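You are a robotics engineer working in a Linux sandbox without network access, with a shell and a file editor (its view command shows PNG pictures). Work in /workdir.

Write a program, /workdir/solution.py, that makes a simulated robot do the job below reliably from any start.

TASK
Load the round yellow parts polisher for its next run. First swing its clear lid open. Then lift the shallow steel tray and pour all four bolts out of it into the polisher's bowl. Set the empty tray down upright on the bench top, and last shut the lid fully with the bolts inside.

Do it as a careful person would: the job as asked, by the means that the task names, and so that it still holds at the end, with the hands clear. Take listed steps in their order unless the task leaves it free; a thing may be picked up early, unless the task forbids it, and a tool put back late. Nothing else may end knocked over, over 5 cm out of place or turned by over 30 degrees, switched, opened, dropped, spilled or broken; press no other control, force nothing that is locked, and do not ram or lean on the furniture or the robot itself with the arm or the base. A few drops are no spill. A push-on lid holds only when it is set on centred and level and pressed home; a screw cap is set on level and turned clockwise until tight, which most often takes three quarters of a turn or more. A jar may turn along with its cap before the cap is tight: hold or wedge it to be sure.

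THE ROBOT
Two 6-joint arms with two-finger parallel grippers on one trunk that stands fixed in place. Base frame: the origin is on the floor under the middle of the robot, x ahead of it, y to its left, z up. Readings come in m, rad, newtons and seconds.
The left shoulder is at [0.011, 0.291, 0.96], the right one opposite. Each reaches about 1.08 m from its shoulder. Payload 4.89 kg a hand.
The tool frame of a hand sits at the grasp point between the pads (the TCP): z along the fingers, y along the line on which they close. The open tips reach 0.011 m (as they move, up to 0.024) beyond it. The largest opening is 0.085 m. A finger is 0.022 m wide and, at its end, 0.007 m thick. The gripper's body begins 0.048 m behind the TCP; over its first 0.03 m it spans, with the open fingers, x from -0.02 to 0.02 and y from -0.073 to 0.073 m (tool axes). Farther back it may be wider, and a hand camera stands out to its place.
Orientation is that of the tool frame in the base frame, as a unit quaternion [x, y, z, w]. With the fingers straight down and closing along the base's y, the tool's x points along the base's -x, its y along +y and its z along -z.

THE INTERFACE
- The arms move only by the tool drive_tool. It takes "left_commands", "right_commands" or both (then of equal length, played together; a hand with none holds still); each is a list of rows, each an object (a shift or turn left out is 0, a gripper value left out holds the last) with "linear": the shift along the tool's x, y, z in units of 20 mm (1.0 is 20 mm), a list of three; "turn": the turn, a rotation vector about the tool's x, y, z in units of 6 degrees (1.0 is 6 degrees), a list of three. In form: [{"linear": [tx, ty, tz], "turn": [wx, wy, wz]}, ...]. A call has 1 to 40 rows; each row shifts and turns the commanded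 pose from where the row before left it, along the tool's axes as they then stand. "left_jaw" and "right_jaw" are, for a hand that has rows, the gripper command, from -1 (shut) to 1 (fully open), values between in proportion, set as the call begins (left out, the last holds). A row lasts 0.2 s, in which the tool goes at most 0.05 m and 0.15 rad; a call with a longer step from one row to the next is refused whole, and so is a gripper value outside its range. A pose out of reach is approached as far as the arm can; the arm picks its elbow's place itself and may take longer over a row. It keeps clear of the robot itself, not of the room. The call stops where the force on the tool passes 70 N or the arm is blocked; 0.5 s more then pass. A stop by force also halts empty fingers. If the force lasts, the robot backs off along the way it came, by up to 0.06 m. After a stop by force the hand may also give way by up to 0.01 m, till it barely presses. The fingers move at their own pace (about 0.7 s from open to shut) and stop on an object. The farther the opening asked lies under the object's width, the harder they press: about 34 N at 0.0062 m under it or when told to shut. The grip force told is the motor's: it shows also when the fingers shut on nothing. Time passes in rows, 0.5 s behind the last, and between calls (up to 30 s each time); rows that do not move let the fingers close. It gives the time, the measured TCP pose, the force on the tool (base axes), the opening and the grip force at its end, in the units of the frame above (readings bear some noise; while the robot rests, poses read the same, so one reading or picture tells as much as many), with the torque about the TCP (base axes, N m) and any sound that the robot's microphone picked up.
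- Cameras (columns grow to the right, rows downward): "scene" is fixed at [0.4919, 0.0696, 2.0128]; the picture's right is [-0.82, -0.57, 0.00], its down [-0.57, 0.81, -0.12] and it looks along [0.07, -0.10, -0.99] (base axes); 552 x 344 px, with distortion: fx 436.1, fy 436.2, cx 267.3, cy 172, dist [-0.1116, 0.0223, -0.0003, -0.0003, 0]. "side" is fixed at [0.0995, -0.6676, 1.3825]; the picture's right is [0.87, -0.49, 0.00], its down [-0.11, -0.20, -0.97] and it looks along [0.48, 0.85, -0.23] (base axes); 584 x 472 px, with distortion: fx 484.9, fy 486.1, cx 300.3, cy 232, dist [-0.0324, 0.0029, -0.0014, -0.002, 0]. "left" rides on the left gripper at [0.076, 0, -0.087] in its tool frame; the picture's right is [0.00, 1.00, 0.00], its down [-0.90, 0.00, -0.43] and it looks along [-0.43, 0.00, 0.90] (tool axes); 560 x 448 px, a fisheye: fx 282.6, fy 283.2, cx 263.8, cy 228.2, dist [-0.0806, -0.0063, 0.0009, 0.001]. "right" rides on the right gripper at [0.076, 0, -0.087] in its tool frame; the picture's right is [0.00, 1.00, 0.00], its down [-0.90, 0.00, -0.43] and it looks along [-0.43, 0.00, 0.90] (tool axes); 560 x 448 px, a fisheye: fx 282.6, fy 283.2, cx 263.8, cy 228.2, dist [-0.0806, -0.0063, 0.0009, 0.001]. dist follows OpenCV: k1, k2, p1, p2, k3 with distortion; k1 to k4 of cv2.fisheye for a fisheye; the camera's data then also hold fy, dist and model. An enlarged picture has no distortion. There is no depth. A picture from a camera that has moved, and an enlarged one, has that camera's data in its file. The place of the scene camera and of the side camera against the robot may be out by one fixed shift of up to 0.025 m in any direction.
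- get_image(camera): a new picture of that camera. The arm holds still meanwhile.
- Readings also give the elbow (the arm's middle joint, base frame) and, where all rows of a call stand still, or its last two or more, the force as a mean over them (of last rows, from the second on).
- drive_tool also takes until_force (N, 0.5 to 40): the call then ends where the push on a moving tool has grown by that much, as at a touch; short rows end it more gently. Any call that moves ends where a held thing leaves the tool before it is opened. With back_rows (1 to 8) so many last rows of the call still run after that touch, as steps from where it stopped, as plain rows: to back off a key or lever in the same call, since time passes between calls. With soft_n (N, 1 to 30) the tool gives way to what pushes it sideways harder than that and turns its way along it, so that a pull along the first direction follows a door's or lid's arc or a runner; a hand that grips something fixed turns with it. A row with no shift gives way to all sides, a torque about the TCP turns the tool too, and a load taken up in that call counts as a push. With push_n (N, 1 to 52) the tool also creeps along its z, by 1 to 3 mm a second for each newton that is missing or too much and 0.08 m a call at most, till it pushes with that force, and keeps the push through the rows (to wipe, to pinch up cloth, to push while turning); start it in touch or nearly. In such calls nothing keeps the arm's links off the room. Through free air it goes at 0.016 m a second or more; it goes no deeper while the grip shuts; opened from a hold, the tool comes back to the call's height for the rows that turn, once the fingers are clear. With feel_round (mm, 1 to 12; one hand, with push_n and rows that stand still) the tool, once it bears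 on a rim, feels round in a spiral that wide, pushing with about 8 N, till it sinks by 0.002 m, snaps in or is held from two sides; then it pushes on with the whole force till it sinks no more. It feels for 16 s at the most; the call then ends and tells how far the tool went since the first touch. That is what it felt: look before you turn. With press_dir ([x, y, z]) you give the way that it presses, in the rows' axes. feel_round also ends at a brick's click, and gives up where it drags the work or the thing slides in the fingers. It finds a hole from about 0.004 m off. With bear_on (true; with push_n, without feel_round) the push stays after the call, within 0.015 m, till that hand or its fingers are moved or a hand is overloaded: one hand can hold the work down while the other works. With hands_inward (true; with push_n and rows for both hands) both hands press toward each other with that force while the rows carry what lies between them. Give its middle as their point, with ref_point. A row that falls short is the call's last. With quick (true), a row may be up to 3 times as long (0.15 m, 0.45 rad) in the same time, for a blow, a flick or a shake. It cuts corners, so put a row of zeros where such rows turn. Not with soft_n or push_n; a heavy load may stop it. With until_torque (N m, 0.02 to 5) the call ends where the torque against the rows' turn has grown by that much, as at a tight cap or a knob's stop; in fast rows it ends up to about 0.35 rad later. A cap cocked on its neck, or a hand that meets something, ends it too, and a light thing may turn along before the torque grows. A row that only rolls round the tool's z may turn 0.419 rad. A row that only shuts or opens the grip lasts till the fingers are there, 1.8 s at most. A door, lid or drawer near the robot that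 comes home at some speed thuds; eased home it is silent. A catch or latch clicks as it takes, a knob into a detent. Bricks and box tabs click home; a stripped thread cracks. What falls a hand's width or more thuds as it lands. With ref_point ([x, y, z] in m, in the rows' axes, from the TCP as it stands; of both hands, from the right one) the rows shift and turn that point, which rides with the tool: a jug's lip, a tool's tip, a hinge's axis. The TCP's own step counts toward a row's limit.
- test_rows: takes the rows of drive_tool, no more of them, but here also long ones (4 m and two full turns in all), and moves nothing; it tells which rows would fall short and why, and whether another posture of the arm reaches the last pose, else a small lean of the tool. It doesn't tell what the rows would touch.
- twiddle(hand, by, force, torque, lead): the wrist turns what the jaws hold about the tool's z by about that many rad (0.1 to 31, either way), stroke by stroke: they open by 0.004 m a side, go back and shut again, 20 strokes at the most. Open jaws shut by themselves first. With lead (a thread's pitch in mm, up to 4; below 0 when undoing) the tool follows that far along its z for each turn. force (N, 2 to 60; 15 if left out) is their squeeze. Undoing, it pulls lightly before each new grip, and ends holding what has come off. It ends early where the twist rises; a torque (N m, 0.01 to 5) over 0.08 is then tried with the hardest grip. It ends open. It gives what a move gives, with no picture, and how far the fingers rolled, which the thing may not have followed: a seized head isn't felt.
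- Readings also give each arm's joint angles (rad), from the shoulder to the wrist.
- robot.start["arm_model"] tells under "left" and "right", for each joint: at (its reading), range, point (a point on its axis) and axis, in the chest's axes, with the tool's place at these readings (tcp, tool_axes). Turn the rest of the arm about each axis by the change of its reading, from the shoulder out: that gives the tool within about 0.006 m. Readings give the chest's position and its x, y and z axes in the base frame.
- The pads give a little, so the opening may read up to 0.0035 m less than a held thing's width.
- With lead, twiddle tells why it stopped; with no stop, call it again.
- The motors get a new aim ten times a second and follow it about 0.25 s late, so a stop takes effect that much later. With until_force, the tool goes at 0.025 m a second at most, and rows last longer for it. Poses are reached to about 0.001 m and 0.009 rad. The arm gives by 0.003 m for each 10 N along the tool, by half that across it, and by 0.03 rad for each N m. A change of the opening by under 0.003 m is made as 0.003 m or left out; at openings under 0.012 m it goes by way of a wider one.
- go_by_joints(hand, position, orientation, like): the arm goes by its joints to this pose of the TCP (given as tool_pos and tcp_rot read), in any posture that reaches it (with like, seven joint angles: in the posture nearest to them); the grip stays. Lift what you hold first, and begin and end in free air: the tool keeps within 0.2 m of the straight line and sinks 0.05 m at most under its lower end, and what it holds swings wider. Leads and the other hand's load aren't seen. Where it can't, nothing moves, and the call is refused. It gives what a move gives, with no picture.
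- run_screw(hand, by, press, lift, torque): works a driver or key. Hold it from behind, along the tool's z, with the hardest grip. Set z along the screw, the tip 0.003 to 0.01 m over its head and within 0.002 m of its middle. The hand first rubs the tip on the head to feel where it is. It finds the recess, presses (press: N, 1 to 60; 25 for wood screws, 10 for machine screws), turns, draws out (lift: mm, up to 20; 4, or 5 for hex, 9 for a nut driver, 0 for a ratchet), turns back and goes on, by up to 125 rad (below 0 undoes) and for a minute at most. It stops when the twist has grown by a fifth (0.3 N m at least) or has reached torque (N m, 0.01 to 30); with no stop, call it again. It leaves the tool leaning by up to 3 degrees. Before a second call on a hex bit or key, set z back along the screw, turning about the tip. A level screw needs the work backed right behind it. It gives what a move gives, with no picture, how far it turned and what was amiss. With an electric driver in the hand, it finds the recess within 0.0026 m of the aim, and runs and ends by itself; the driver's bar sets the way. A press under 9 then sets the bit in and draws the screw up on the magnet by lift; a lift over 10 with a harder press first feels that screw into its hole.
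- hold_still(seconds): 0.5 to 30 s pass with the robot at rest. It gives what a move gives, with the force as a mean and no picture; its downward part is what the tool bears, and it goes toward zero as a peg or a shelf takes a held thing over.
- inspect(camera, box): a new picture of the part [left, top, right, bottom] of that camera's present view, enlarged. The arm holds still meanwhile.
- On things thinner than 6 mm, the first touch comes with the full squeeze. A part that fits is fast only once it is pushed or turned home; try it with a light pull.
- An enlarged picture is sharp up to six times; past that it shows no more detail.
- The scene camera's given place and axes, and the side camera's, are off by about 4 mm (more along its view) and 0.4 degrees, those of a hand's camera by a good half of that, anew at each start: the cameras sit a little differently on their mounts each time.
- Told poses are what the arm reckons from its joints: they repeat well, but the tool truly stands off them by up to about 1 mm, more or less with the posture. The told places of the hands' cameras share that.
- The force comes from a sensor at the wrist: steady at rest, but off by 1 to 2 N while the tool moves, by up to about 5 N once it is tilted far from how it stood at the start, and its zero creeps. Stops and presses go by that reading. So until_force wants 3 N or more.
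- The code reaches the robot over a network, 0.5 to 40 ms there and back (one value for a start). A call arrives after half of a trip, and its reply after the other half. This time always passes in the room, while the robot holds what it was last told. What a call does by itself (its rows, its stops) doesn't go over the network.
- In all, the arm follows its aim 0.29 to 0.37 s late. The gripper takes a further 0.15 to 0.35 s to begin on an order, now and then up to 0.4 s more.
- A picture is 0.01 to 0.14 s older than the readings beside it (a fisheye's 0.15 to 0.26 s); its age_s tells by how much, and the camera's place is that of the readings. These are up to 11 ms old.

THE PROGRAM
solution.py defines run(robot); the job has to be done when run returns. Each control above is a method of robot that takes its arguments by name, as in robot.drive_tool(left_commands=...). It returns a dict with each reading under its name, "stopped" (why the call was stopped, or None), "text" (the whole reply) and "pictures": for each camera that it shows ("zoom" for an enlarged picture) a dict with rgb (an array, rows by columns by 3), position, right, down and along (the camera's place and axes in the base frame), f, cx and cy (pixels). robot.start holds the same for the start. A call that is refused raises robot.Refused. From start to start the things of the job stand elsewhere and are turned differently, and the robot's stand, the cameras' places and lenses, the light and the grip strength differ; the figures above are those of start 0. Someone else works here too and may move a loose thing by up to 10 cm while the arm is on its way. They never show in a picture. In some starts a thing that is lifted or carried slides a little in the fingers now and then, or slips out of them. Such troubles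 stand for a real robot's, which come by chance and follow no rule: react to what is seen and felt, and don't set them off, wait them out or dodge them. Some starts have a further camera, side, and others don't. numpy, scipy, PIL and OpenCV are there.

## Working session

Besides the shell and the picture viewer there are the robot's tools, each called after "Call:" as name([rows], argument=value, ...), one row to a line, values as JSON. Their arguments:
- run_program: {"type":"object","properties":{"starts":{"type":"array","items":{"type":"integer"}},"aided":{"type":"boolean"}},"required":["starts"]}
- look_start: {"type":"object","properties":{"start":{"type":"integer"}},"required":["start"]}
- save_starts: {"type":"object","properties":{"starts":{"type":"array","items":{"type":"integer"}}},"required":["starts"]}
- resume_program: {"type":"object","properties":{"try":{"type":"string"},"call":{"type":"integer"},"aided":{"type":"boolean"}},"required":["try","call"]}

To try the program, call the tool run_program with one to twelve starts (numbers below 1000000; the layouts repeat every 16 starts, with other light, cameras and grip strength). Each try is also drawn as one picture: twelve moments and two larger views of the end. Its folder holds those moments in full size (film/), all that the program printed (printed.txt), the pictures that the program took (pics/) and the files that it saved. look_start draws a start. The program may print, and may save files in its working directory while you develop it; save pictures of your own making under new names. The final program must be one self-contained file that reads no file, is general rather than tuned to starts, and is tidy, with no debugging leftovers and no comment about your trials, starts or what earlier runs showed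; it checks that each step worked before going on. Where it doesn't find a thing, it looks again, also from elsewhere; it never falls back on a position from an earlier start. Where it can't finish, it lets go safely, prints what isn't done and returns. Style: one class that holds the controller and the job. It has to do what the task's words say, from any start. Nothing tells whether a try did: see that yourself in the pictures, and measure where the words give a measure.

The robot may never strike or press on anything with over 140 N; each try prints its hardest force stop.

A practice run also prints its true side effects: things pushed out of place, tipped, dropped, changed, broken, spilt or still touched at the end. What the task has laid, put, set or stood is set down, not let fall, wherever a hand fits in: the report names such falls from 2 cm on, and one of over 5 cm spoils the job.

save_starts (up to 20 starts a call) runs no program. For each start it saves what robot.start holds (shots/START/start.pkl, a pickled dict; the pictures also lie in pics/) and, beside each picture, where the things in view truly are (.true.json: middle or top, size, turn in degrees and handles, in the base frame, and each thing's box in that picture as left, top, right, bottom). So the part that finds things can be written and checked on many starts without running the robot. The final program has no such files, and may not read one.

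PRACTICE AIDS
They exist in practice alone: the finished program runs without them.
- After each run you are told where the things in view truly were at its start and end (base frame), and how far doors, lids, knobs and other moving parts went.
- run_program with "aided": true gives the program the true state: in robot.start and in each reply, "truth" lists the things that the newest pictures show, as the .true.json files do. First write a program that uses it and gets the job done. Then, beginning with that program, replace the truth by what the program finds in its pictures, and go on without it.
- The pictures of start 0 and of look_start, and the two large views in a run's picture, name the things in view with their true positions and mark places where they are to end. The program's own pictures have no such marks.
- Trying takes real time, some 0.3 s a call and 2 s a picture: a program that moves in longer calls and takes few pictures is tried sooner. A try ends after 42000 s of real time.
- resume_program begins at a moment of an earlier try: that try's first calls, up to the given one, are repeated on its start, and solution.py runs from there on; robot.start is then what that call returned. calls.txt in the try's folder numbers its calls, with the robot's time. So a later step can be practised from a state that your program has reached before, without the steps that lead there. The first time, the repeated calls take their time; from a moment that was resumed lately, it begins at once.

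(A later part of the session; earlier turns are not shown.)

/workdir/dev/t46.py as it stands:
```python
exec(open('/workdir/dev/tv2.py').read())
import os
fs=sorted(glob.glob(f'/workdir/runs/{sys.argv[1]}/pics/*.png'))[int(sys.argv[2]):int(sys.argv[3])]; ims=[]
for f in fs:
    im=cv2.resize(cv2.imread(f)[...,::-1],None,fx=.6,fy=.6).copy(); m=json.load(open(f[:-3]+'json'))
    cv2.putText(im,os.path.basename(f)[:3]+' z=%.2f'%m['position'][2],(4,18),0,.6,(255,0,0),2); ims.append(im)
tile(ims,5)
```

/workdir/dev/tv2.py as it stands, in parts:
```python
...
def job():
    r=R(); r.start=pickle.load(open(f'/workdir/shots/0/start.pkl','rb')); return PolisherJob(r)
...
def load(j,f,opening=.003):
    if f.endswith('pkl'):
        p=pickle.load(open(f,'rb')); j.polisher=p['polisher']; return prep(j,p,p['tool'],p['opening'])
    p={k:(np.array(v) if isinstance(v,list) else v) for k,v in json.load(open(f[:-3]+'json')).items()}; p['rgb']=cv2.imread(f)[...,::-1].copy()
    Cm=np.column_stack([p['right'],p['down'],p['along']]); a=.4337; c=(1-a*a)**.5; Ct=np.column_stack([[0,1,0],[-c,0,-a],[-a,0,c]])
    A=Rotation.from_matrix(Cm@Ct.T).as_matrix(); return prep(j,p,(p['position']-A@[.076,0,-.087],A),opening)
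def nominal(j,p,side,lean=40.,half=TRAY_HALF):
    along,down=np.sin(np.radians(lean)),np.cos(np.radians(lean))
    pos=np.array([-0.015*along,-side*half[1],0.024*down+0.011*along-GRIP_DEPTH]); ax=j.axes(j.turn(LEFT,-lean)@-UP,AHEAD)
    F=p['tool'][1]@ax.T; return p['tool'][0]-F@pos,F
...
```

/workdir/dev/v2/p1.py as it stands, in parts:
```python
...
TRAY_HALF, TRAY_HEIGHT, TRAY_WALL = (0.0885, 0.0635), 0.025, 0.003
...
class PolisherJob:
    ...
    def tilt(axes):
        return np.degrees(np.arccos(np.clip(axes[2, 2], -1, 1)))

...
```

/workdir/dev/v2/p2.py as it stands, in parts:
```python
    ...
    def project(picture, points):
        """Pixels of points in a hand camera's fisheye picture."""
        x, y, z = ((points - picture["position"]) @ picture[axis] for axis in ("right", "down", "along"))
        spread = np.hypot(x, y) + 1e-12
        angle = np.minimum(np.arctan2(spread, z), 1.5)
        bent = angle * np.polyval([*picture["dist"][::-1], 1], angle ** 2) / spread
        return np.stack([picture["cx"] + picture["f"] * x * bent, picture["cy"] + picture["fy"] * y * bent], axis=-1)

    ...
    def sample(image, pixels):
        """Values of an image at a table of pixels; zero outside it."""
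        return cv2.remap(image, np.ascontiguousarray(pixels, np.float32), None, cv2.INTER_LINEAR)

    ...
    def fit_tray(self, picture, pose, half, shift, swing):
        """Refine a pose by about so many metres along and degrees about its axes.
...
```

View /workdir/pics/m.png

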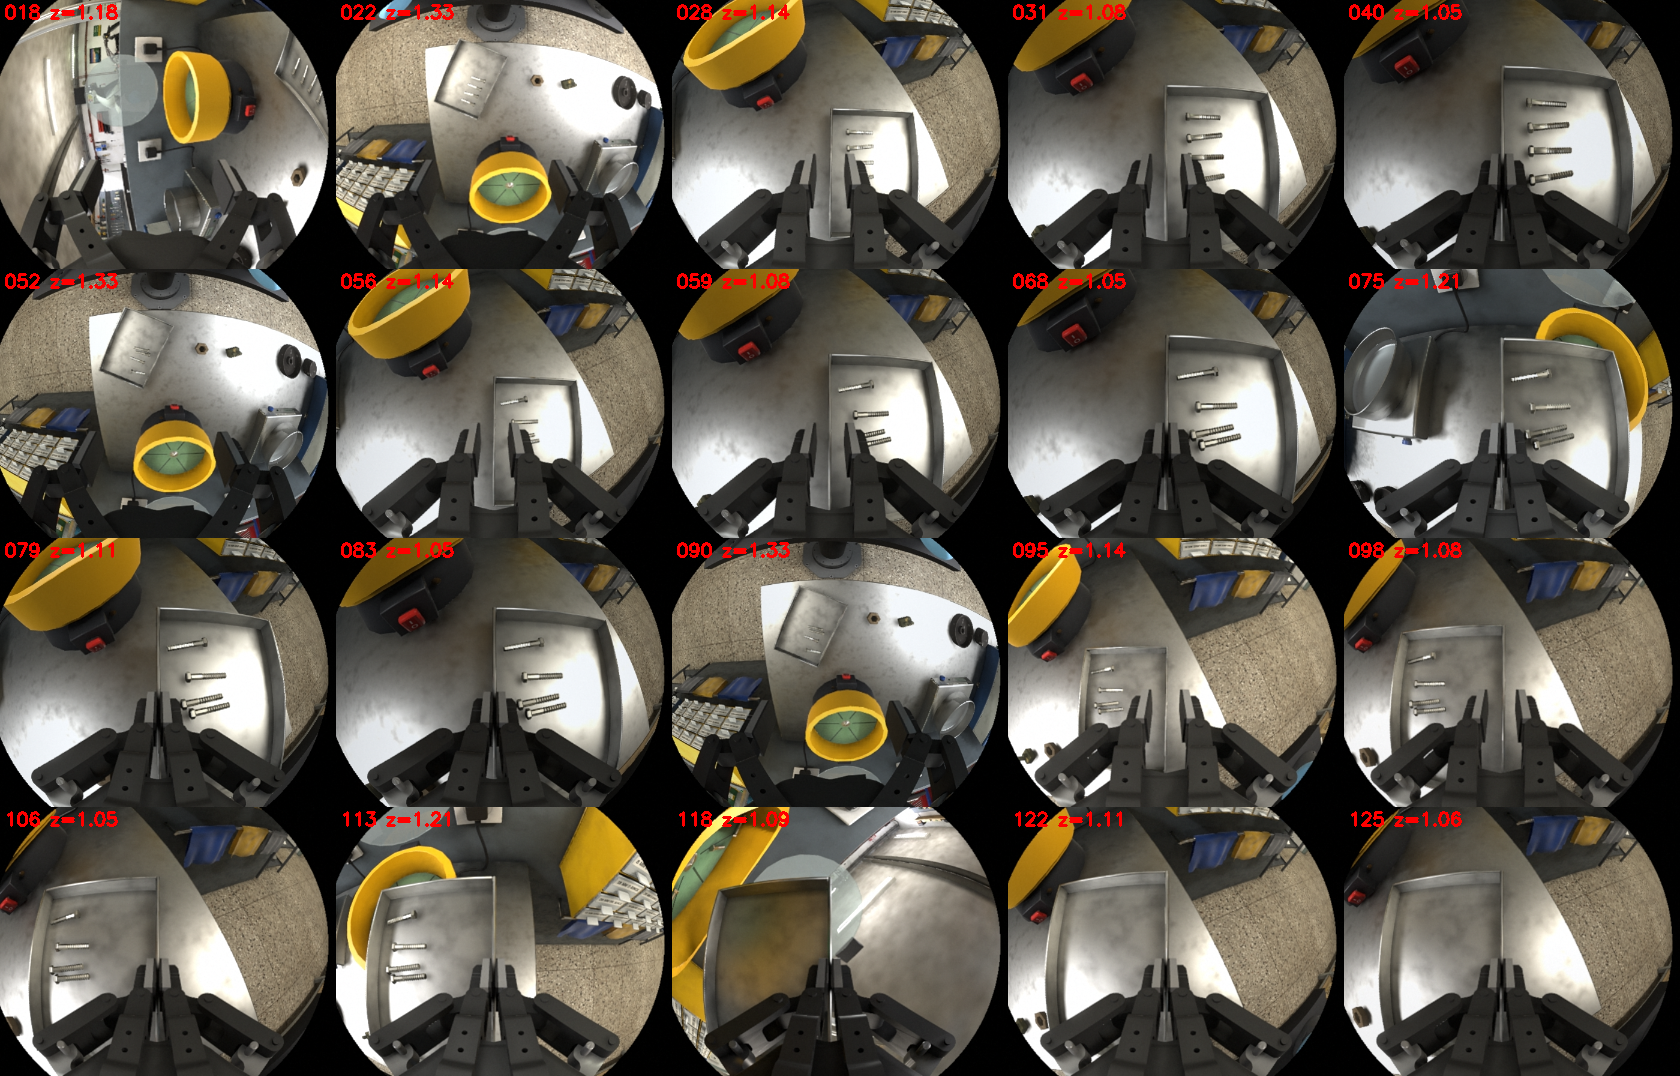

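Call:
run_program(starts=[63,64,65,66,1207,20391,77765,131074,250012,480009,654333,900011])

```text
start 63: the program ran to its end; ended at 201 s after 71 calls; force stops 0; side effects: none; picture: runs/020_start63/film.png
truly, at the start (base frame, m): polisher lid middle [0.711, 0.08, 1.049], turned to -0.0 degrees (shut 0.0, open 95.0); steel parts tray middle [0.46, -0.033, 0.912], turned 152.0 degrees; cover bolt middle [0.523, -0.042, 0.907], turned -118.0 degrees; cover bolt middle [0.504, -0.031, 0.907], turned -112.0 degrees; cover bolt middle [0.484, -0.021, 0.907], turned -118.0 degrees; cover bolt middle [0.465, -0.011, 0.907], turned -112.0 degrees; wash bench top top [0.625, 0.5, 0.9], turned -90.0 degrees
truly, at the end (base frame, m): polisher lid middle [0.711, 0.08, 1.049], turned to -0.0 degrees (shut 0.0, open 95.0); steel parts tray middle [0.477, -0.022, 0.912], turned 152.0 degrees; polisher bowl top [0.72, 0.08, 0.984], turned -90.0 degrees; cover bolt middle [0.704, 0.094, 0.99], turned 139.0 degrees; cover bolt middle [0.672, 0.029, 0.988], turned 42.0 degrees; cover bolt middle [0.725, 0.111, 0.988], turned -139.0 degrees; cover bolt middle [0.714, 0.136, 0.988], turned -135.0 degrees; wash bench top top [0.625, 0.5, 0.9], turned -90.0 degrees
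truly, parts that move: polisher lid turns from 0 (shut) to 95 (open) degrees: -0 at the start, -0 to 93.3 on the way, -0 at the end; polisher switch turns from -12 (shut) to 12 (open) degrees: -12 at the start, -12 to -12 on the way, -12 at the end; polisher disc turns from 0 (shut) to 360 (open) degrees: -0 at the start, -0 to -0 on the way, -0 at the end; ultrasonic start key slides from 0 (shut) to 4 (open) mm: -0 at the start, -0 to -0 on the way, -0 at the end; eight millimetre o-rings drawer slides from 0 (shut) to 115 (open) mm: 0 at the start, 0 to 0 on the way, 0 at the end; eighteen millimetre o-rings drawer slides from 0 (shut) to 115 (open) mm: -0 at the start, -0 to -0 on the way, -0 at the end
Done.

start 64: the program ran to its end; ended at 201 s after 71 calls; force stops 0; side effects: none; picture: runs/020_start64/film.png
truly, at the start (base frame, m): polisher lid middle [0.711, 0.03, 1.049], turned to -0.0 degrees (shut 0.0, open 95.0); steel parts tray middle [0.474, -0.035, 0.912], turned 117.0 degrees; polisher bowl top [0.72, 0.03, 0.984], turned -90.0 degrees; cover bolt middle [0.521, -0.078, 0.907], turned -153.0 degrees; cover bolt middle [0.511, -0.059, 0.907], turned -147.0 degrees; cover bolt middle [0.501, -0.039, 0.907], turned -153.0 degrees; cover bolt middle [0.491, -0.019, 0.907], turned -147.0 degrees; wash bench top top [0.625, 0.45, 0.9], turned -90.0 degrees
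truly, at the end (base frame, m): polisher lid middle [0.711, 0.03, 1.049], turned to -0.0 degrees (shut 0.0, open 95.0); steel parts tray middle [0.505, -0.024, 0.912], turned 118.0 degrees; polisher bowl top [0.72, 0.03, 0.984], turned -90.0 degrees; cover bolt middle [0.733, 0.015, 0.988], turned 71.0 degrees; cover bolt middle [0.743, 0.045, 0.988], turned 135.0 degrees; cover bolt middle [0.683, 0.016, 0.988], turned -137.0 degrees; cover bolt middle [0.651, -0.017, 0.988], turned -47.0 degrees; wash bench top top [0.625, 0.45, 0.9], turned -90.0 degrees
truly, parts that move: polisher lid turns from 0 (shut) to 95 (open) degrees: -0 at the start, -0 to 94.2 on the way, -0 at the end; polisher switch turns from -12 (shut) to 12 (open) degrees: -12 at the start, -12 to -12 on the way, -12 at the end; polisher disc turns from 0 (shut) to 360 (open) degrees: -0 at the start, -0 to 0.1 on the way, 0.1 at the end; ultrasonic start key slides from 0 (shut) to 4 (open) mm: -0 at the start, -0 to -0 on the way, -0 at the end; eight millimetre o-rings drawer slides from 0 (shut) to 115 (open) mm: 0 at the start, 0 to 0 on the way, 0 at the end; eighteen millimetre o-rings drawer slides from 0 (shut) to 115 (open) mm: -0 at the start, -0 to -0 on the way, -0 at the end
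Done.

start 65: the program ran to its end; ended at 202 s after 71 calls; force stops 0; side effects: none; picture: runs/020_start65/film.png
truly, at the start (base frame, m): polisher lid middle [0.761, 0.03, 1.049], turned to -0.0 degrees (shut 0.0, open 95.0); steel parts tray middle [0.496, 0.076, 0.912], turned 169.0 degrees; polisher bowl top [0.77, 0.03, 0.984], turned -90.0 degrees; cover bolt middle [0.559, 0.087, 0.907], turned -101.0 degrees; cover bolt middle [0.537, 0.091, 0.907], turned -95.0 degrees; cover bolt middle [0.516, 0.095, 0.907], turned -101.0 degrees; cover bolt middle [0.494, 0.099, 0.907], turned -95.0 degrees; wash bench top top [0.675, 0.45, 0.9], turned -90.0 degrees
truly, at the end (base frame, m): polisher lid middle [0.761, 0.03, 1.049], turned to -0.0 degrees (shut 0.0, open 95.0); steel parts tray middle [0.523, 0.074, 0.912], turned 169.0 degrees; polisher bowl top [0.77, 0.03, 0.984], turned -90.0 degrees; cover bolt middle [0.776, 0.108, 0.987], turned 127.0 degrees; cover bolt middle [0.785, 0.029, 0.988], turned -85.0 degrees; cover bolt middle [0.72, -0.004, 0.988], turned 149.0 degrees; cover bolt middle [0.721, 0.057, 0.988], turned 26.0 degrees; wash bench top top [0.675, 0.45, 0.9], turned -90.0 degrees
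truly, parts that move: polisher lid turns from 0 (shut) to 95 (open) degrees: -0 at the start, -0 to 94.3 on the way, -0 at the end; polisher switch turns from -12 (shut) to 12 (open) degrees: -12 at the start, -12 to -12 on the way, -12 at the end; polisher disc turns from 0 (shut) to 360 (open) degrees: -0 at the start, -0 to -0 on the way, 0 at the end; ultrasonic start key slides from 0 (shut) to 4 (open) mm: -0 at the start, -0 to -0 on the way, -0 at the end; eight millimetre o-rings drawer slides from 0 (shut) to 115 (open) mm: 0 at the start, 0 to 0 on the way, 0 at the end; eighteen millimetre o-rings drawer slides from 0 (shut) to 115 (open) mm: -0 at the start, -0 to -0 on the way, -0 at the end; twenty millimetre oil seals drawer slides from 0 (shut) to 115 (open) mm: 0 at the start, 0 to 0 on the way, 0 at the end
Done.

start 66: the program ran to its end; ended at 198 s after 71 calls; force stops 0; side effects: none; picture: runs/020_start66/film.png
truly, at the start (base frame, m): polisher lid middle [0.811, 0.08, 1.049], turned to -0.0 degrees (shut 0.0, open 95.0); steel parts tray middle [0.555, -0.077, 0.912], turned 179.0 degrees; polisher bowl top [0.82, 0.08, 0.984], turned -90.0 degrees; cover bolt middle [0.615, -0.056, 0.907], turned -91.0 degrees; cover bolt middle [0.593, -0.056, 0.907], turned -85.0 degrees; cover bolt middle [0.571, -0.055, 0.907], turned -91.0 degrees; cover bolt middle [0.549, -0.055, 0.907], turned -85.0 degrees; wash bench top top [0.725, 0.5, 0.9], turned -90.0 degrees
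truly, at the end (base frame, m): polisher lid middle [0.811, 0.08, 1.049], turned to -0.0 degrees (shut 0.0, open 95.0); steel parts tray middle [0.586, -0.054, 0.912], turned 180.0 degrees; cover bolt middle [0.809, 0.071, 0.988], turned -47.0 degrees; cover bolt middle [0.761, 0.072, 0.988], turned -135.0 degrees; cover bolt middle [0.754, 0.051, 0.989], turned -7.0 degrees; cover bolt middle [0.758, 0.09, 0.988], turned -124.0 degrees; wash bench top top [0.725, 0.5, 0.9], turned -90.0 degrees
truly, parts that move: polisher lid turns from 0 (shut) to 95 (open) degrees: -0 at the start, -0 to 92.1 on the way, -0 at the end; polisher switch turns from -12 (shut) to 12 (open) degrees: -12 at the start, -12 to -12 on the way, -12 at the end; polisher disc turns from 0 (shut) to 360 (open) degrees: -0 at the start, -0.1 to -0 on the way, -0.1 at the end; ultrasonic start key slides from 0 (shut) to 4 (open) mm: -0 at the start, -0 to -0 on the way, -0 at the end; eight millimetre o-rings drawer slides from 0 (shut) to 115 (open) mm: 0 at the start, 0 to 0 on the way, 0 at the end; eighteen millimetre o-rings drawer slides from 0 (shut) to 115 (open) mm: -0 at the start, -0 to -0 on the way, -0 at the end; twenty millimetre oil seals drawer slides from 0 (shut) to 115 (open) mm: 0 at the start, 0 to 0 on the way, 0 at the end; ten millimetre sump rings drawer slides from 0 (shut) to 115 (open) mm: 0 at the start, 0 to 0 on the way, 0 at the end
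Done.

start 1207: the program ran to its end; ended at 191 s after 69 calls; force stops 0; side effects: none; picture: runs/020_start1207/film.png
truly, at the start (base frame, m): polisher lid middle [0.811, 0.08, 1.049], turned to -0.0 degrees (shut 0.0, open 95.0); steel parts tray middle [0.59, -0.067, 0.912], turned -94.0 degrees; polisher bowl top [0.82, 0.08, 0.984], turned -90.0 degrees; cover bolt middle [0.572, -0.006, 0.907], turned -4.0 degrees; cover bolt middle [0.571, -0.028, 0.907], turned 2.0 degrees; cover bolt middle [0.569, -0.05, 0.907], turned -4.0 degrees; cover bolt middle [0.568, -0.072, 0.907], turned 2.0 degrees; wash bench top top [0.725, 0.5, 0.9], turned -90.0 degrees
truly, at the end (base frame, m): polisher lid middle [0.811, 0.08, 1.049], turned to -0.0 degrees (shut 0.0, open 95.0); steel parts tray middle [0.592, -0.068, 0.912], turned -93.0 degrees; cover bolt middle [0.783, 0.137, 0.988], turned 132.0 degrees; cover bolt middle [0.85, 0.077, 0.987], turned -90.0 degrees; cover bolt middle [0.842, 0.105, 0.988], turned -164.0 degrees; cover bolt middle [0.809, 0.07, 0.988], turned 124.0 degrees; wash bench top top [0.725, 0.5, 0.9], turned -90.0 degrees
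truly, parts that move: polisher lid turns from 0 (shut) to 95 (open) degrees: -0 at the start, -0 to 94.9 on the way, -0 at the end; polisher switch turns from -12 (shut) to 12 (open) degrees: -12 at the start, -12 to -12 on the way, -12 at the end; polisher disc turns from 0 (shut) to 360 (open) degrees: -0 at the start, -0 to -0 on the way, -0 at the end; ultrasonic start key slides from 0 (shut) to 4 (open) mm: -0 at the start, -0 to -0 on the way, -0 at the end; eight millimetre o-rings drawer slides from 0 (shut) to 115 (open) mm: 0 at the start, 0 to 0 on the way, 0 at the end; eighteen millimetre o-rings drawer slides from 0 (shut) to 115 (open) mm: -0 at the start, -0 to -0 on the way, -0 at the end; twenty millimetre oil seals drawer slides from 0 (shut) to 115 (open) mm: 0 at the start, 0 to 0 on the way, 0 at the end; ten millimetre sump rings drawer slides from 0 (shut) to 115 (open) mm: 0 at the start, 0 to 0 on the way, 0 at the end
Done.

start 20391: the program ran to its end; ended at 637 s after 276 calls; force stops 0; side effects: parts tray tipped; parts tray was dropped, not set down; picture: runs/020_start20391/film.png
truly, at the start (base frame, m): polisher lid middle [0.811, 0.08, 1.049], turned to -0.0 degrees (shut 0.0, open 95.0); steel parts tray middle [0.59, -0.067, 0.912], turned -94.0 degrees; polisher bowl top [0.82, 0.08, 0.984], turned -90.0 degrees; cover bolt middle [0.572, -0.006, 0.907], turned -4.0 degrees; cover bolt middle [0.571, -0.028, 0.907], turned 2.0 degrees; cover bolt middle [0.569, -0.05, 0.907], turned -4.0 degrees; cover bolt middle [0.568, -0.072, 0.907], turned 2.0 degrees; wash bench top top [0.725, 0.5, 0.9], turned -90.0 degrees
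truly, at the end (base frame, m): polisher lid middle [0.934, 0.08, 1.172], turned to 93.7 degrees (shut 0.0, open 95.0); steel parts tray middle [0.677, 0.019, 0.965], turned -94.0 degrees; polisher bowl top [0.82, 0.08, 0.984], turned -90.0 degrees; cover bolt middle [0.659, 0.147, 0.903], turned -120.0 degrees; cover bolt middle [0.645, 0.058, 0.903], turned -51.0 degrees; cover bolt middle [0.658, 0.072, 0.903], turned 93.0 degrees; cover bolt middle [0.671, 0.081, 0.906], turned -66.0 degrees; wash bench top top [0.725, 0.5, 0.9], turned -90.0 degrees
truly, parts that move: polisher lid turns from 0 (shut) to 95 (open) degrees: -0 at the start, -0 to 93.8 on the way, 93.7 at the end; polisher switch turns from -12 (shut) to 12 (open) degrees: -12 at the start, -12 to -12 on the way, -12 at the end; polisher disc turns from 0 (shut) to 360 (open) degrees: -0 at the start, -0 to -0 on the way, -0 at the end; ultrasonic start key slides from 0 (shut) to 4 (open) mm: -0 at the start, -0 to -0 on the way, -0 at the end; eight millimetre o-rings drawer slides from 0 (shut) to 115 (open) mm: 0 at the start, 0 to 0 on the way, 0 at the end; eighteen millimetre o-rings drawer slides from 0 (shut) to 115 (open) mm: -0 at the start, -0 to -0 on the way, -0 at the end; twenty millimetre oil seals drawer slides from 0 (shut) to 115 (open) mm: 0 at the start, 0 to 0 on the way, 0 at the end; ten millimetre sump rings drawer slides from 0 (shut) to 115 (open) mm: 0 at the start, 0 to 0 on the way, 0 at the end
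The tray slipped out of the fingers.
The tray isn't empty yet; taking it anew.
The tray isn't seen where it was; looking for it again.
The tray isn't seen where it was; looking for it again.
The tray isn't seen where it was; looking for it again.
The tray isn't seen where it was; looking for it again.
The tray isn't seen where it was; looking for it again.
The tray isn't seen where it was; looking for it again.
The tray isn't seen where it was; looking for it again.
The tray isn't seen where it was; looking for it again.
The tray isn't seen where it was; looking for it again.
The tray isn't seen where it was; looking for it again.
Stopped: the tray can't be gripped.
Not done, or not seen to be done: pour all the bolts into the bowl; set the tray down; shut the lid.

start 77765: the program ran to its end; ended at 208 s after 72 calls; force stops 0; side effects: none; picture: runs/020_start77765/film.png
truly, at the start (base frame, m): polisher lid middle [0.711, -0.02, 1.049], turned to -0.0 degrees (shut 0.0, open 95.0); steel parts tray middle [0.477, 0.0, 0.912], turned 24.0 degrees; polisher bowl top [0.72, -0.02, 0.984], turned -90.0 degrees; cover bolt middle [0.431, -0.044, 0.907], turned 114.0 degrees; cover bolt middle [0.451, -0.035, 0.907], turned 120.0 degrees; cover bolt middle [0.471, -0.027, 0.907], turned 114.0 degrees; cover bolt middle [0.491, -0.018, 0.907], turned 120.0 degrees; wash bench top top [0.625, 0.4, 0.9], turned -90.0 degrees
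truly, at the end (base frame, m): polisher lid middle [0.711, -0.02, 1.049], turned to -0.0 degrees (shut 0.0, open 95.0); steel parts tray middle [0.475, 0.003, 0.912], turned 23.0 degrees; polisher bowl top [0.72, -0.02, 0.984], turned -90.0 degrees; cover bolt middle [0.73, 0.016, 0.988], turned 146.0 degrees; cover bolt middle [0.714, -0.046, 0.988], turned 173.0 degrees; cover bolt middle [0.691, -0.033, 0.989], turned 169.0 degrees; cover bolt middle [0.711, -0.01, 0.988], turned -116.0 degrees; wash bench top top [0.625, 0.4, 0.9], turned -90.0 degrees
truly, parts that move: polisher lid turns from 0 (shut) to 95 (open) degrees: -0 at the start, -0 to 93.9 on the way, -0 at the end; polisher switch turns from -12 (shut) to 12 (open) degrees: -12 at the start, -12 to -12 on the way, -12 at the end; polisher disc turns from 0 (shut) to 360 (open) degrees: -0 at the start, -0 to -0 on the way, -0 at the end; ultrasonic start key slides from 0 (shut) to 4 (open) mm: -0 at the start, -0 to -0 on the way, -0 at the end; eight millimetre o-rings drawer slides from 0 (shut) to 115 (open) mm: 0 at the start, 0 to 0 on the way, 0 at the end; eighteen millimetre o-rings drawer slides from 0 (shut) to 115 (open) mm: -0 at the start, -0 to -0 on the way, -0 at the end; twenty millimetre oil seals drawer slides from 0 (shut) to 115 (open) mm: 0 at the start, 0 to 0 on the way, 0 at the end
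Done.

start 131074: the program ran to its end; ended at 250 s after 98 calls; force stops 0; side effects: none; picture: runs/020_start131074/film.png
truly, at the start (base frame, m): polisher lid middle [0.811, 0.08, 1.049], turned to -0.0 degrees (shut 0.0, open 95.0); steel parts tray middle [0.555, -0.077, 0.912], turned 179.0 degrees; polisher bowl top [0.82, 0.08, 0.984], turned -90.0 degrees; cover bolt middle [0.615, -0.056, 0.907], turned -91.0 degrees; cover bolt middle [0.593, -0.056, 0.907], turned -85.0 degrees; cover bolt middle [0.571, -0.055, 0.907], turned -91.0 degrees; cover bolt middle [0.549, -0.055, 0.907], turned -85.0 degrees; wash bench top top [0.725, 0.5, 0.9], turned -90.0 degrees
truly, at the end (base frame, m): polisher lid middle [0.811, 0.08, 1.049], turned to -0.0 degrees (shut 0.0, open 95.0); steel parts tray middle [0.589, -0.056, 0.912], turned 179.0 degrees; polisher bowl top [0.82, 0.08, 0.984], turned -90.0 degrees; cover bolt middle [0.864, 0.09, 0.991], turned -126.0 degrees; cover bolt middle [0.847, 0.084, 0.988], turned 144.0 degrees; cover bolt middle [0.806, 0.055, 0.988], turned -66.0 degrees; cover bolt middle [0.792, 0.087, 0.993], turned -80.0 degrees; wash bench top top [0.725, 0.5, 0.9], turned -90.0 degrees
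truly, parts that move: polisher lid turns from 0 (shut) to 95 (open) degrees: -0 at the start, -0 to 93.7 on the way, -0 at the end; polisher switch turns from -12 (shut) to 12 (open) degrees: -12 at the start, -12 to -12 on the way, -12 at the end; polisher disc turns from 0 (shut) to 360 (open) degrees: -0 at the start, -0 to -0 on the way, -0 at the end; ultrasonic start key slides from 0 (shut) to 4 (open) mm: -0 at the start, -0 to -0 on the way, -0 at the end; eight millimetre o-rings drawer slides from 0 (shut) to 115 (open) mm: 0 at the start, 0 to 0 on the way, 0 at the end; eighteen millimetre o-rings drawer slides from 0 (shut) to 115 (open) mm: -0 at the start, -0 to -0 on the way, -0 at the end; twenty millimetre oil seals drawer slides from 0 (shut) to 115 (open) mm: 0 at the start, 0 to 0 on the way, 0 at the end; ten millimetre sump rings drawer slides from 0 (shut) to 115 (open) mm: 0 at the start, 0 to 0 on the way, 0 at the end
The tray slipped out of the fingers.
The tray isn't empty yet; taking it anew.
Done.

start 250012: the program ran to its end; ended at 200 s after 72 calls; force stops 0; side effects: none; picture: runs/020_start250012/film.png
truly, at the start (base frame, m): polisher lid middle [0.761, 0.08, 1.049], turned to -0.0 degrees (shut 0.0, open 95.0); steel parts tray middle [0.506, -0.094, 0.912], turned 9.0 degrees; polisher bowl top [0.77, 0.08, 0.984], turned -90.0 degrees; cover bolt middle [0.45, -0.126, 0.907], turned 99.0 degrees; cover bolt middle [0.472, -0.122, 0.907], turned 105.0 degrees; cover bolt middle [0.494, -0.118, 0.907], turned 99.0 degrees; cover bolt middle [0.516, -0.115, 0.907], turned 105.0 degrees; wash bench top top [0.675, 0.5, 0.9], turned -90.0 degrees
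truly, at the end (base frame, m): polisher lid middle [0.761, 0.08, 1.049], turned to -0.0 degrees (shut 0.0, open 95.0); steel parts tray middle [0.537, -0.072, 0.912], turned 10.0 degrees; polisher bowl top [0.77, 0.08, 0.984], turned -90.0 degrees; cover bolt middle [0.739, 0.103, 0.988], turned -46.0 degrees; cover bolt middle [0.706, 0.081, 0.989], turned -158.0 degrees; cover bolt middle [0.752, 0.08, 0.988], turned -46.0 degrees; cover bolt middle [0.758, 0.098, 0.99], turned -90.0 degrees; wash bench top top [0.675, 0.5, 0.9], turned -90.0 degrees
truly, parts that move: polisher lid turns from 0 (shut) to 95 (open) degrees: -0 at the start, -0 to 93.4 on the way, -0 at the end; polisher switch turns from -12 (shut) to 12 (open) degrees: -12 at the start, -12 to -12 on the way, -12 at the end; polisher disc turns from 0 (shut) to 360 (open) degrees: -0 at the start, -0 to -0 on the way, -0 at the end; ultrasonic start key slides from 0 (shut) to 4 (open) mm: -0 at the start, -0 to -0 on the way, -0 at the end; eight millimetre o-rings drawer slides from 0 (shut) to 115 (open) mm: 0 at the start, 0 to 0 on the way, 0 at the end; eighteen millimetre o-rings drawer slides from 0 (shut) to 115 (open) mm: -0 at the start, -0 to -0 on the way, -0 at the end; twenty millimetre oil seals drawer slides from 0 (shut) to 115 (open) mm: 0 at the start, 0 to 0 on the way, 0 at the end; ten millimetre sump rings drawer slides from 0 (shut) to 115 (open) mm: 0 at the start, 0 to 0 on the way, 0 at the end
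Done.

start 480009: the program ran to its end; ended at 203 s after 71 calls; force stops 0; side effects: none; picture: runs/020_start480009/film.png
truly, at the start (base frame, m): polisher lid middle [0.761, 0.03, 1.049], turned to -0.0 degrees (shut 0.0, open 95.0); steel parts tray middle [0.495, -0.114, 0.912], turned 83.0 degrees; polisher bowl top [0.77, 0.03, 0.984], turned -90.0 degrees; cover bolt middle [0.51, -0.176, 0.907], turned 173.0 degrees; cover bolt middle [0.512, -0.154, 0.907], turned 179.0 degrees; cover bolt middle [0.515, -0.133, 0.907], turned 173.0 degrees; cover bolt middle [0.517, -0.111, 0.907], turned 179.0 degrees; wash bench top top [0.675, 0.45, 0.9], turned -90.0 degrees
truly, at the end (base frame, m): polisher lid middle [0.761, 0.03, 1.049], turned to -0.0 degrees (shut 0.0, open 95.0); steel parts tray middle [0.532, -0.093, 0.912], turned 83.0 degrees; cover bolt middle [0.741, -0.005, 0.988], turned -81.0 degrees; cover bolt middle [0.771, 0.051, 0.988], turned 176.0 degrees; cover bolt middle [0.691, 0.002, 0.988], turned 107.0 degrees; cover bolt middle [0.76, -0.015, 0.987], turned -85.0 degrees; wash bench top top [0.675, 0.45, 0.9], turned -90.0 degrees
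truly, parts that move: polisher lid turns from 0 (shut) to 95 (open) degrees: -0 at the start, -0 to 94.9 on the way, -0 at the end; polisher switch turns from -12 (shut) to 12 (open) degrees: -12 at the start, -12 to -12 on the way, -12 at the end; polisher disc turns from 0 (shut) to 360 (open) degrees: -0 at the start, -0 to -0 on the way, 0 at the end; ultrasonic start key slides from 0 (shut) to 4 (open) mm: -0 at the start, -0 to -0 on the way, -0 at the end; eight millimetre o-rings drawer slides from 0 (shut) to 115 (open) mm: 0 at the start, 0 to 0 on the way, 0 at the end; eighteen millimetre o-rings drawer slides from 0 (shut) to 115 (open) mm: -0 at the start, -0 to -0 on the way, -0 at the end; twenty millimetre oil seals drawer slides from 0 (shut) to 115 (open) mm: 0 at the start, 0 to 0 on the way, 0 at the end; ten millimetre sump rings drawer slides from 0 (shut) to 115 (open) mm: 0 at the start, 0 to 0 on the way, 0 at the end
Done.

start 654333: the program ran to its end; ended at 194 s after 72 calls; force stops 0; side effects: none; picture: runs/020_start654333/film.png
truly, at the start (base frame, m): polisher lid middle [0.761, 0.03, 1.049], turned to -0.0 degrees (shut 0.0, open 95.0); steel parts tray middle [0.518, -0.108, 0.912], turned 23.0 degrees; polisher bowl top [0.77, 0.03, 0.984], turned -90.0 degrees; cover bolt middle [0.472, -0.152, 0.907], turned 113.0 degrees; cover bolt middle [0.492, -0.143, 0.907], turned 119.0 degrees; cover bolt middle [0.512, -0.135, 0.907], turned 113.0 degrees; cover bolt middle [0.532, -0.126, 0.907], turned 119.0 degrees; wash bench top top [0.675, 0.45, 0.9], turned -90.0 degrees
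truly, at the end (base frame, m): polisher lid middle [0.761, 0.03, 1.049], turned to -0.0 degrees (shut 0.0, open 95.0); steel parts tray middle [0.553, -0.089, 0.912], turned 24.0 degrees; cover bolt middle [0.77, -0.006, 0.989], turned -106.0 degrees; cover bolt middle [0.757, 0.021, 0.987], turned 115.0 degrees; cover bolt middle [0.739, 0.018, 0.988], turned -70.0 degrees; cover bolt middle [0.752, 0.03, 0.993], turned -145.0 degrees; wash bench top top [0.675, 0.45, 0.9], turned -90.0 degrees
truly, parts that move: polisher lid turns from 0 (shut) to 95 (open) degrees: -0 at the start, -0 to 93.3 on the way, -0 at the end; polisher switch turns from -12 (shut) to 12 (open) degrees: -12 at the start, -12 to -12 on the way, -12 at the end; polisher disc turns from 0 (shut) to 360 (open) degrees: -0 at the start, -0 to -0 on the way, -0 at the end; ultrasonic start key slides from 0 (shut) to 4 (open) mm: -0 at the start, -0 to -0 on the way, -0 at the end; eight millimetre o-rings drawer slides from 0 (shut) to 115 (open) mm: 0 at the start, 0 to 0 on the way, 0 at the end; eighteen millimetre o-rings drawer slides from 0 (shut) to 115 (open) mm: -0 at the start, -0 to -0 on the way, -0 at the end; twenty millimetre oil seals drawer slides from 0 (shut) to 115 (open) mm: 0 at the start, 0 to 0 on the way, 0 at the end; ten millimetre sump rings drawer slides from 0 (shut) to 115 (open) mm: 0 at the start, 0 to 0 on the way, 0 at the end
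Done.

start 900011: the program ran to its end; ended at 309 s after 120 calls; force stops 0; side effects: none; picture: runs/020_start900011/film.png
truly, at the start (base frame, m): polisher lid middle [0.761, 0.08, 1.049], turned to -0.0 degrees (shut 0.0, open 95.0); steel parts tray middle [0.536, 0.098, 0.912], turned 175.0 degrees; polisher bowl top [0.77, 0.08, 0.984], turned -90.0 degrees; cover bolt middle [0.598, 0.114, 0.907], turned -95.0 degrees; cover bolt middle [0.576, 0.116, 0.907], turned -89.0 degrees; cover bolt middle [0.554, 0.118, 0.907], turned -95.0 degrees; cover bolt middle [0.532, 0.12, 0.907], turned -89.0 degrees; wash bench top top [0.675, 0.5, 0.9], turned -90.0 degrees
truly, at the end (base frame, m): polisher lid middle [0.761, 0.08, 1.049], turned to -0.0 degrees (shut 0.0, open 95.0); steel parts tray middle [0.531, 0.098, 0.912], turned 175.0 degrees; polisher bowl top [0.77, 0.08, 0.984], turned -90.0 degrees; cover bolt middle [0.755, 0.091, 0.988], turned 58.0 degrees; cover bolt middle [0.74, 0.083, 0.988], turned 67.0 degrees; cover bolt middle [0.712, 0.096, 0.988], turned -166.0 degrees; cover bolt middle [0.769, 0.159, 0.988], turned -14.0 degrees; wash bench top top [0.675, 0.5, 0.9], turned -90.0 degrees
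truly, parts that move: polisher lid turns from 0 (shut) to 95 (open) degrees: -0 at the start, -0 to 93.7 on the way, -0 at the end; polisher switch turns from -12 (shut) to 12 (open) degrees: -12 at the start, -12 to -12 on the way, -12 at the end; polisher disc turns from 0 (shut) to 360 (open) degrees: -0 at the start, -0 to -0 on the way, -0 at the end; ultrasonic start key slides from 0 (shut) to 4 (open) mm: -0 at the start, -0 to -0 on the way, -0 at the end; eight millimetre o-rings drawer slides from 0 (shut) to 115 (open) mm: 0 at the start, 0 to 0 on the way, 0 at the end; eighteen millimetre o-rings drawer slides from 0 (shut) to 115 (open) mm: -0 at the start, -0 to -0 on the way, -0 at the end; twenty millimetre oil seals drawer slides from 0 (shut) to 115 (open) mm: 0 at the start, 0 to 0 on the way, 0 at the end
The tray slipped out of the fingers.
The tray isn't empty yet; taking it anew.
The tray slipped out of the fingers.
The tray isn't standing flat yet; taking it anew.
Done.
```

```bash
cd /workdir; md5sum solution.py; sed -n 20,52p runs/020_start20391/calls.txt | tr '\n' ';'; ls runs/020_start20391/pics/*.png | head -16 | xargs -n1 basename | tr '\n' ' '; python3 dev/t46.py 020_start20391 7 17
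```

```text
061f9c7f6755c6bb88611729aa1fd321  solution.py
20 63.9 s drive_tool;21 64.9 s hold_still;22 64.9 s get_image;23 67.1 s drive_tool;24 70.7 s drive_tool;25 71.6 s drive_tool;26 72.6 s hold_still;27 75.1 s drive_tool;28 76.1 s hold_still;29 76.1 s get_image;30 77.8 s drive_tool;31 78.8 s hold_still;32 84.3 s drive_tool;33 90.0 s drive_tool;34 91.0 s hold_still;35 91.0 s get_image;36 96.6 s drive_tool;37 98.9 s drive_tool;38 100.4 s drive_tool;39 101.7 s drive_tool;40 107.8 s drive_tool;41 108.8 s hold_still;42 108.8 s get_image;43 112.0 s drive_tool;44 113.0 s hold_still;45 113.1 s get_image;46 117.6 s drive_tool;47 118.6 s hold_still;48 118.6 s get_image;49 121.5 s drive_tool;50 122.5 s hold_still;51 122.5 s get_image;52 125.7 s drive_tool;000_left.png 000_right.png 000_scene.png 000_side.png 005_left.png 009_left.png 018_left.png 022_left.png 026_left.png 029_left.png 038_left.png 047_left.png 057_left.png 060_left.png 064_left.png 067_left.png 
```

View /workdir/pics/m.png

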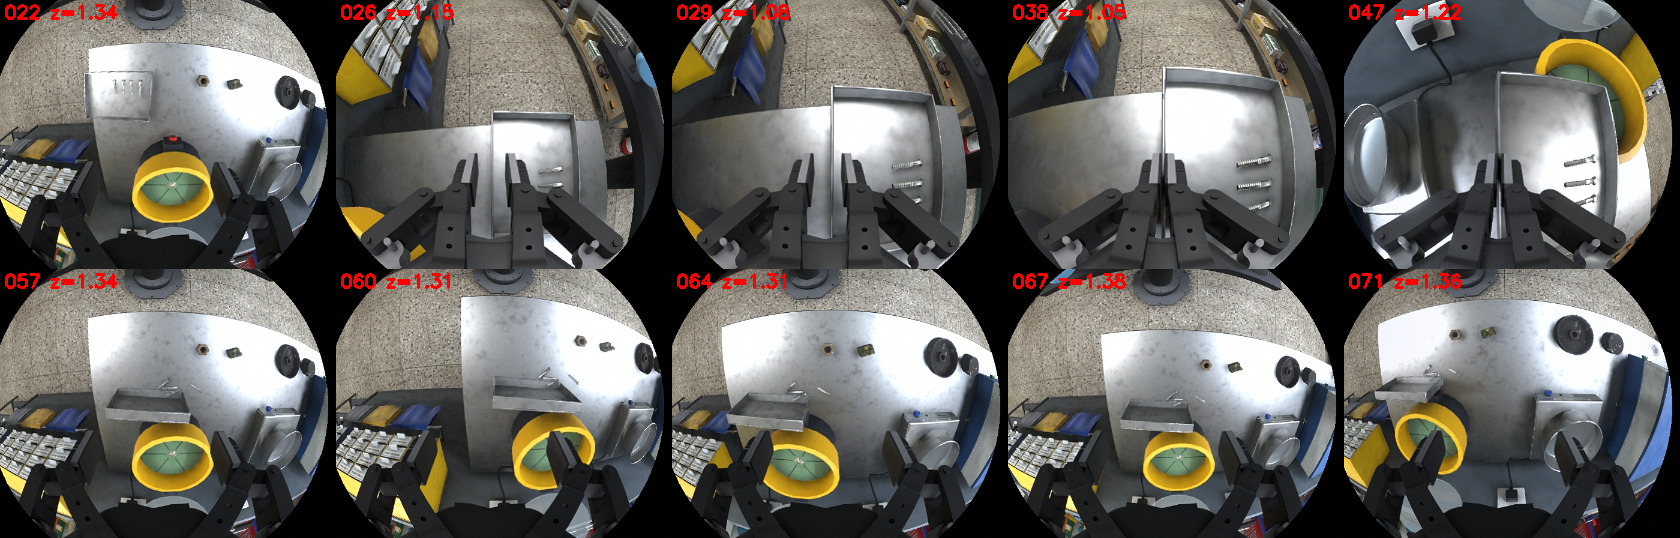

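```bash
cd /workdir; cat > dev/t47.py <<'E'
exec(open('/workdir/dev/tv2.py').read())
import os
j=job()
def holds(d):
    cfg=None; out=[]; calls=[l.split() for l in open(d+'/calls.txt')]; times=[float(c[1]) for c in calls if c[-1]=='get_image']
    fs=[f for f in sorted(glob.glob(d+'/pics/*.png')) if not os.path.basename(f).startswith('000')]
    for f,t in zip(fs,times):
        p=load(j,f); rgb=p['rgb'].astype(float)
        # shut fingers: dark next to the middle column
        px=j.project(p,p['tool'][0]+np.array([[0.011,s*0.006,z] for s in (1,-1) for z in (-.01,0,.01)])@p['tool'][1].T)
        dark=j.sample(rgb.max(2).astype(np.float32),px[None]).max()
        if cfg is None:
            if p['tool'][0][2]>.945: continue
            best=max(((j.fit_tray(p,nominal(j,p,s,l,h),h,(0.005,0.0015,0.007),(1,2.5,.5)),(s,l,h)) for s in (1,-1) for l in (40.,25.) for h in (TRAY_HALF,TRAY_HALF[::-1]) if j.tilt(nominal(j,p,s,l,h)[1])<8),key=lambda r:r[0][1],default=None)
            if best is None: continue
            cfg=best[1]; c,F=nominal(j,p,*cfg); off=(best[0][0][0]-c)@F*[1,0,1]; out.append(f'\n    grip@{t:.0f} {cfg[:2]} {"long" if cfg[2]==TRAY_HALF else "short"}'); continue
        if p['position'][2]>1.27: cfg=None; continue
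        c,F=nominal(j,p,*cfg); c=c+F@off
        pose,m,seen=max((j.fit_tray(p,(c+dx*F[:,0]+dz*F[:,2],F),cfg[2],(0.005,0.0015,0.007),(1,2.5,.5)) for dx in (0,.015) for dz in (0,-.012)),key=lambda r:r[1])
        out.append(f'| t{t:.0f} tilt{j.tilt(F):.0f} h{(c[2]-.925)*100:.0f} {((pose[0]-c)@F*1000)[[0,2]].round()} p{np.degrees(Rotation.from_matrix(F.T@pose[1]).as_rotvec())[1]:.0f} {m:.2f}')
    print(d[14:],' '.join(out),flush=True)
for d in sys.argv[1:]: holds('/workdir/runs/'+d)
E
(python3 dev/t47.py 020_start20391 020_start900011 020_start131074 019_start52 019_start51 019_start59 > dev/a0.txt & python3 dev/t47.py $(cd runs; ls -d 019_start5[3-8] 019_start6* 020_start6* 020_start1207 020_start77765 020_start250012 020_start480009) > dev/a1.txt; wait); cat dev/a0.txt; cat dev/a1.txt | tr -d '\n' | sed 's/\(0[12][09]_start\)/\n\1/g'
```

```text
020_start20391 
    grip@76 (-1, 40.0) long | t91 tilt1 h17 [  4. -21.] p-1 0.78
020_start900011 
    grip@81 (1, 40.0) long 
    grip@129 (1, 40.0) long | t142 tilt0 h17 [ 2. -2.] p0 0.81 | t159 tilt125 h18 [2. 2.] p1 0.77 
    grip@214 (-1, 40.0) long | t222 tilt1 h6 [-1. -1.] p-1 0.73 | t228 tilt1 h-0 [ 0. -0.] p-1 0.72
020_start131074 
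    grip@81 (1, 40.0) long 
    grip@132 (1, 40.0) long | t144 tilt0 h17 [ 1. -1.] p-0 0.81 | t161 tilt125 h19 [ 2. -4.] p-0 0.79 | t171 tilt1 h7 [ 4. -7.] p0 0.79 | t178 tilt0 h1 [ 3. -5.] p-0 0.76
019_start52 
    grip@80 (-1, 40.0) long 
    grip@123 (-1, 40.0) long | t136 tilt0 h17 [ 0. -7.] p-0 0.83 | t142 tilt0 h7 [ 1. -7.] p-0 0.82 | t149 tilt1 h1 [ 1. -6.] p0 0.81 
    grip@191 (1, 40.0) long | t203 tilt1 h16 [ 1. -1.] p0 0.81 | t220 tilt125 h19 [ 2. -5.] p-0 0.82 | t230 tilt1 h6 [ 13. -14.] p-4 0.84 | t238 tilt4 h1 [ 11. -10.] p-4 0.78
019_start51 
    grip@80 (-1, 40.0) long 
    grip@124 (-1, 40.0) long | t143 tilt0 h16 [ 4. -1.] p2 0.84 | t160 tilt124 h18 [ 2. -1.] p0 0.81 | t172 tilt0 h6 [1. 0.] p1 0.84 | t178 tilt1 h0 [ 2. -1.] p1 0.84
019_start59 
    grip@81 (1, 40.0) long 
    grip@129 (1, 40.0) long | t141 tilt1 h16 [-0. -1.] p-1 0.77 | t158 tilt125 h18 [-1.  4.] p0 0.77 | t168 tilt1 h6 [ 3. -3.] p-2 0.72 | t175 tilt2 h0 [ 4. -0.] p-1 0.71

019_start53     grip@88 (1, 40.0) long | t100 tilt1 h16 [-0. -1.] p-0 0.86 | t117 tilt125 h19 [-0. -0.] p-1 0.82 | t128 tilt1 h6 [  6. -11.] p0 0.81 | t135 tilt0 h1 [ 3. -8.] p0 0.82
019_start54     grip@80 (-1, 40.0) long | t93 tilt0 h17 [-1. -3.] p-1 0.82 | t110 tilt126 h19 [-3. -2.] p-2 0.78 | t120 tilt3 h7 [11.  0.] p-2 0.80 | t127 tilt2 h0 [9. 1.] p-1 0.80
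019_start55     grip@77 (-1, 40.0) long | t92 tilt1 h16 [ 2. -2.] p-0 0.81 | t109 tilt126 h19 [ 2. -1.] p-0 0.77 | t119 tilt2 h6 [ 2. -0.] p0 0.85 | t125 tilt0 h-1 [2. 0.] p-0 0.83
019_start56     grip@80 (-1, 40.0) long | t92 tilt0 h17 [1. 0.] p-0 0.82 | t109 tilt125 h19 [11.  2.] p1 0.79 | t119 tilt0 h5 [15. -3.] p-2 0.83 | t125 tilt0 h0 [15. -3.] p-0 0.86
019_start57     grip@80 (-1, 40.0) long | t95 tilt0 h17 [ 2. -1.] p0 0.76 | t112 tilt125 h19 [-1. -1.] p-0 0.73 | t122 tilt1 h7 [ 5. -6.] p-2 0.78 | t129 tilt1 h1 [ 2. -4.] p-1 0.77
019_start58     grip@81 (-1, 40.0) long | t94 tilt0 h17 [-1.  0.] p-1 0.81 | t110 tilt125 h19 [-1.  0.] p0 0.76 | t121 tilt0 h6 [ 2. -1.] p1 0.80 | t127 tilt0 h0 [-0. -0.] p-0 0.81
019_start60     grip@78 (1, 40.0) long | t90 tilt0 h16 [-1.  2.] p-0 0.81 | t107 tilt125 h18 [-1.  3.] p-1 0.80 | t117 tilt1 h6 [ 1. -1.] p0 0.80 | t124 tilt1 h-0 [1. 0.] p-0 0.78
019_start61     grip@79 (1, 40.0) long | t91 tilt0 h16 [ 0. -0.] p0 0.84 | t108 tilt125 h19 [2. 2.] p-1 0.81 | t118 tilt1 h5 [ 10. -10.] p-1 0.81 | t126 tilt1 h1 [10. -9.] p0 0.79
019_start62     grip@77 (1, 40.0) long | t89 tilt1 h16 [ 1. -1.] p-0 0.84 | t106 tilt125 h19 [ 0. -0.] p-1 0.82 | t116 tilt1 h6 [ 1. -0.] p0 0.81 | t123 tilt0 h-0 [ 1. -1.] p-0 0.79
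020_start1207     grip@75 (-1, 40.0) long | t89 tilt1 h16 [ 2. -3.] p1 0.80 | t106 tilt125 h19 [-0. -2.] p-1 0.78 | t116 tilt2 h6 [  5. -12.] p-2 0.81 | t123 tilt2 h0 [  4. -11.] p-3 0.82
020_start250012     grip@79 (1, 40.0) long | t91 tilt0 h17 [ 2. -1.] p-0 0.81 | t108 tilt125 h18 [10.  2.] p-1 0.77 | t118 tilt3 h6 [20. -5.] p-3 0.80 | t126 tilt3 h0 [18. -4.] p-3 0.79
020_start480009     grip@79 (-1, 40.0) long | t94 tilt0 h17 [-0. -4.] p-1 0.80 | t111 tilt125 h18 [ 5. -5.] p-0 0.75 | t121 tilt1 h6 [ 13. -20.] p-1 0.82 | t128 tilt1 h1 [  8. -13.] p-1 0.80
020_start63     grip@78 (-1, 40.0) long | t90 tilt0 h17 [ 1. -0.] p0 0.77 | t107 tilt125 h20 [ 1. -5.] p-3 0.77 | t117 tilt2 h6 [10. -3.] p-1 0.78 | t124 tilt1 h0 [ 9. -0.] p-1 0.80
020_start64     grip@79 (-1, 40.0) long | t93 tilt0 h16 [0. 1.] p0 0.84 | t110 tilt125 h19 [-1. -1.] p0 0.77 | t120 tilt1 h6 [ 0. -1.] p0 0.84 | t126 tilt1 h-0 [-1. -0.] p-0 0.84
020_start65     grip@82 (1, 40.0) long | t94 tilt2 h16 [ 2. -2.] p-1 0.77 | t111 tilt125 h20 [-2.  3.] p-0 0.79 | t122 tilt1 h6 [ 1. -2.] p-1 0.69 | t128 tilt1 h-0 [ 17. -21.] p-1 0.68
020_start654333     grip@77 (1, 40.0) long | t90 tilt1 h17 [-0. -1.] p-0 0.78 | t106 tilt125 h19 [-1.  1.] p0 0.79 | t116 tilt1 h6 [ 0. -2.] p-0 0.75 | t122 tilt0 h0 [-1. -1.] p0 0.73
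020_start66     grip@80 (1, 40.0) long | t92 tilt0 h18 [ 4. -2.] p1 0.77 | t109 tilt124 h19 [-3.  3.] p-1 0.74 | t119 tilt1 h6 [ 2. -1.] p-1 0.76 | t126 tilt0 h1 [2. 1.] p1 0.71
020_start77765     grip@85 (1, 40.0) long | t97 tilt1 h17 [ 1. -5.] p-0 0.81 | t114 tilt125 h19 [2. 0.] p-3 0.77 | t124 tilt4 h6 [ 9. -5.] p-0 0.74 | t131 tilt3 h1 [ 6. -4.] p-1 0.80
```

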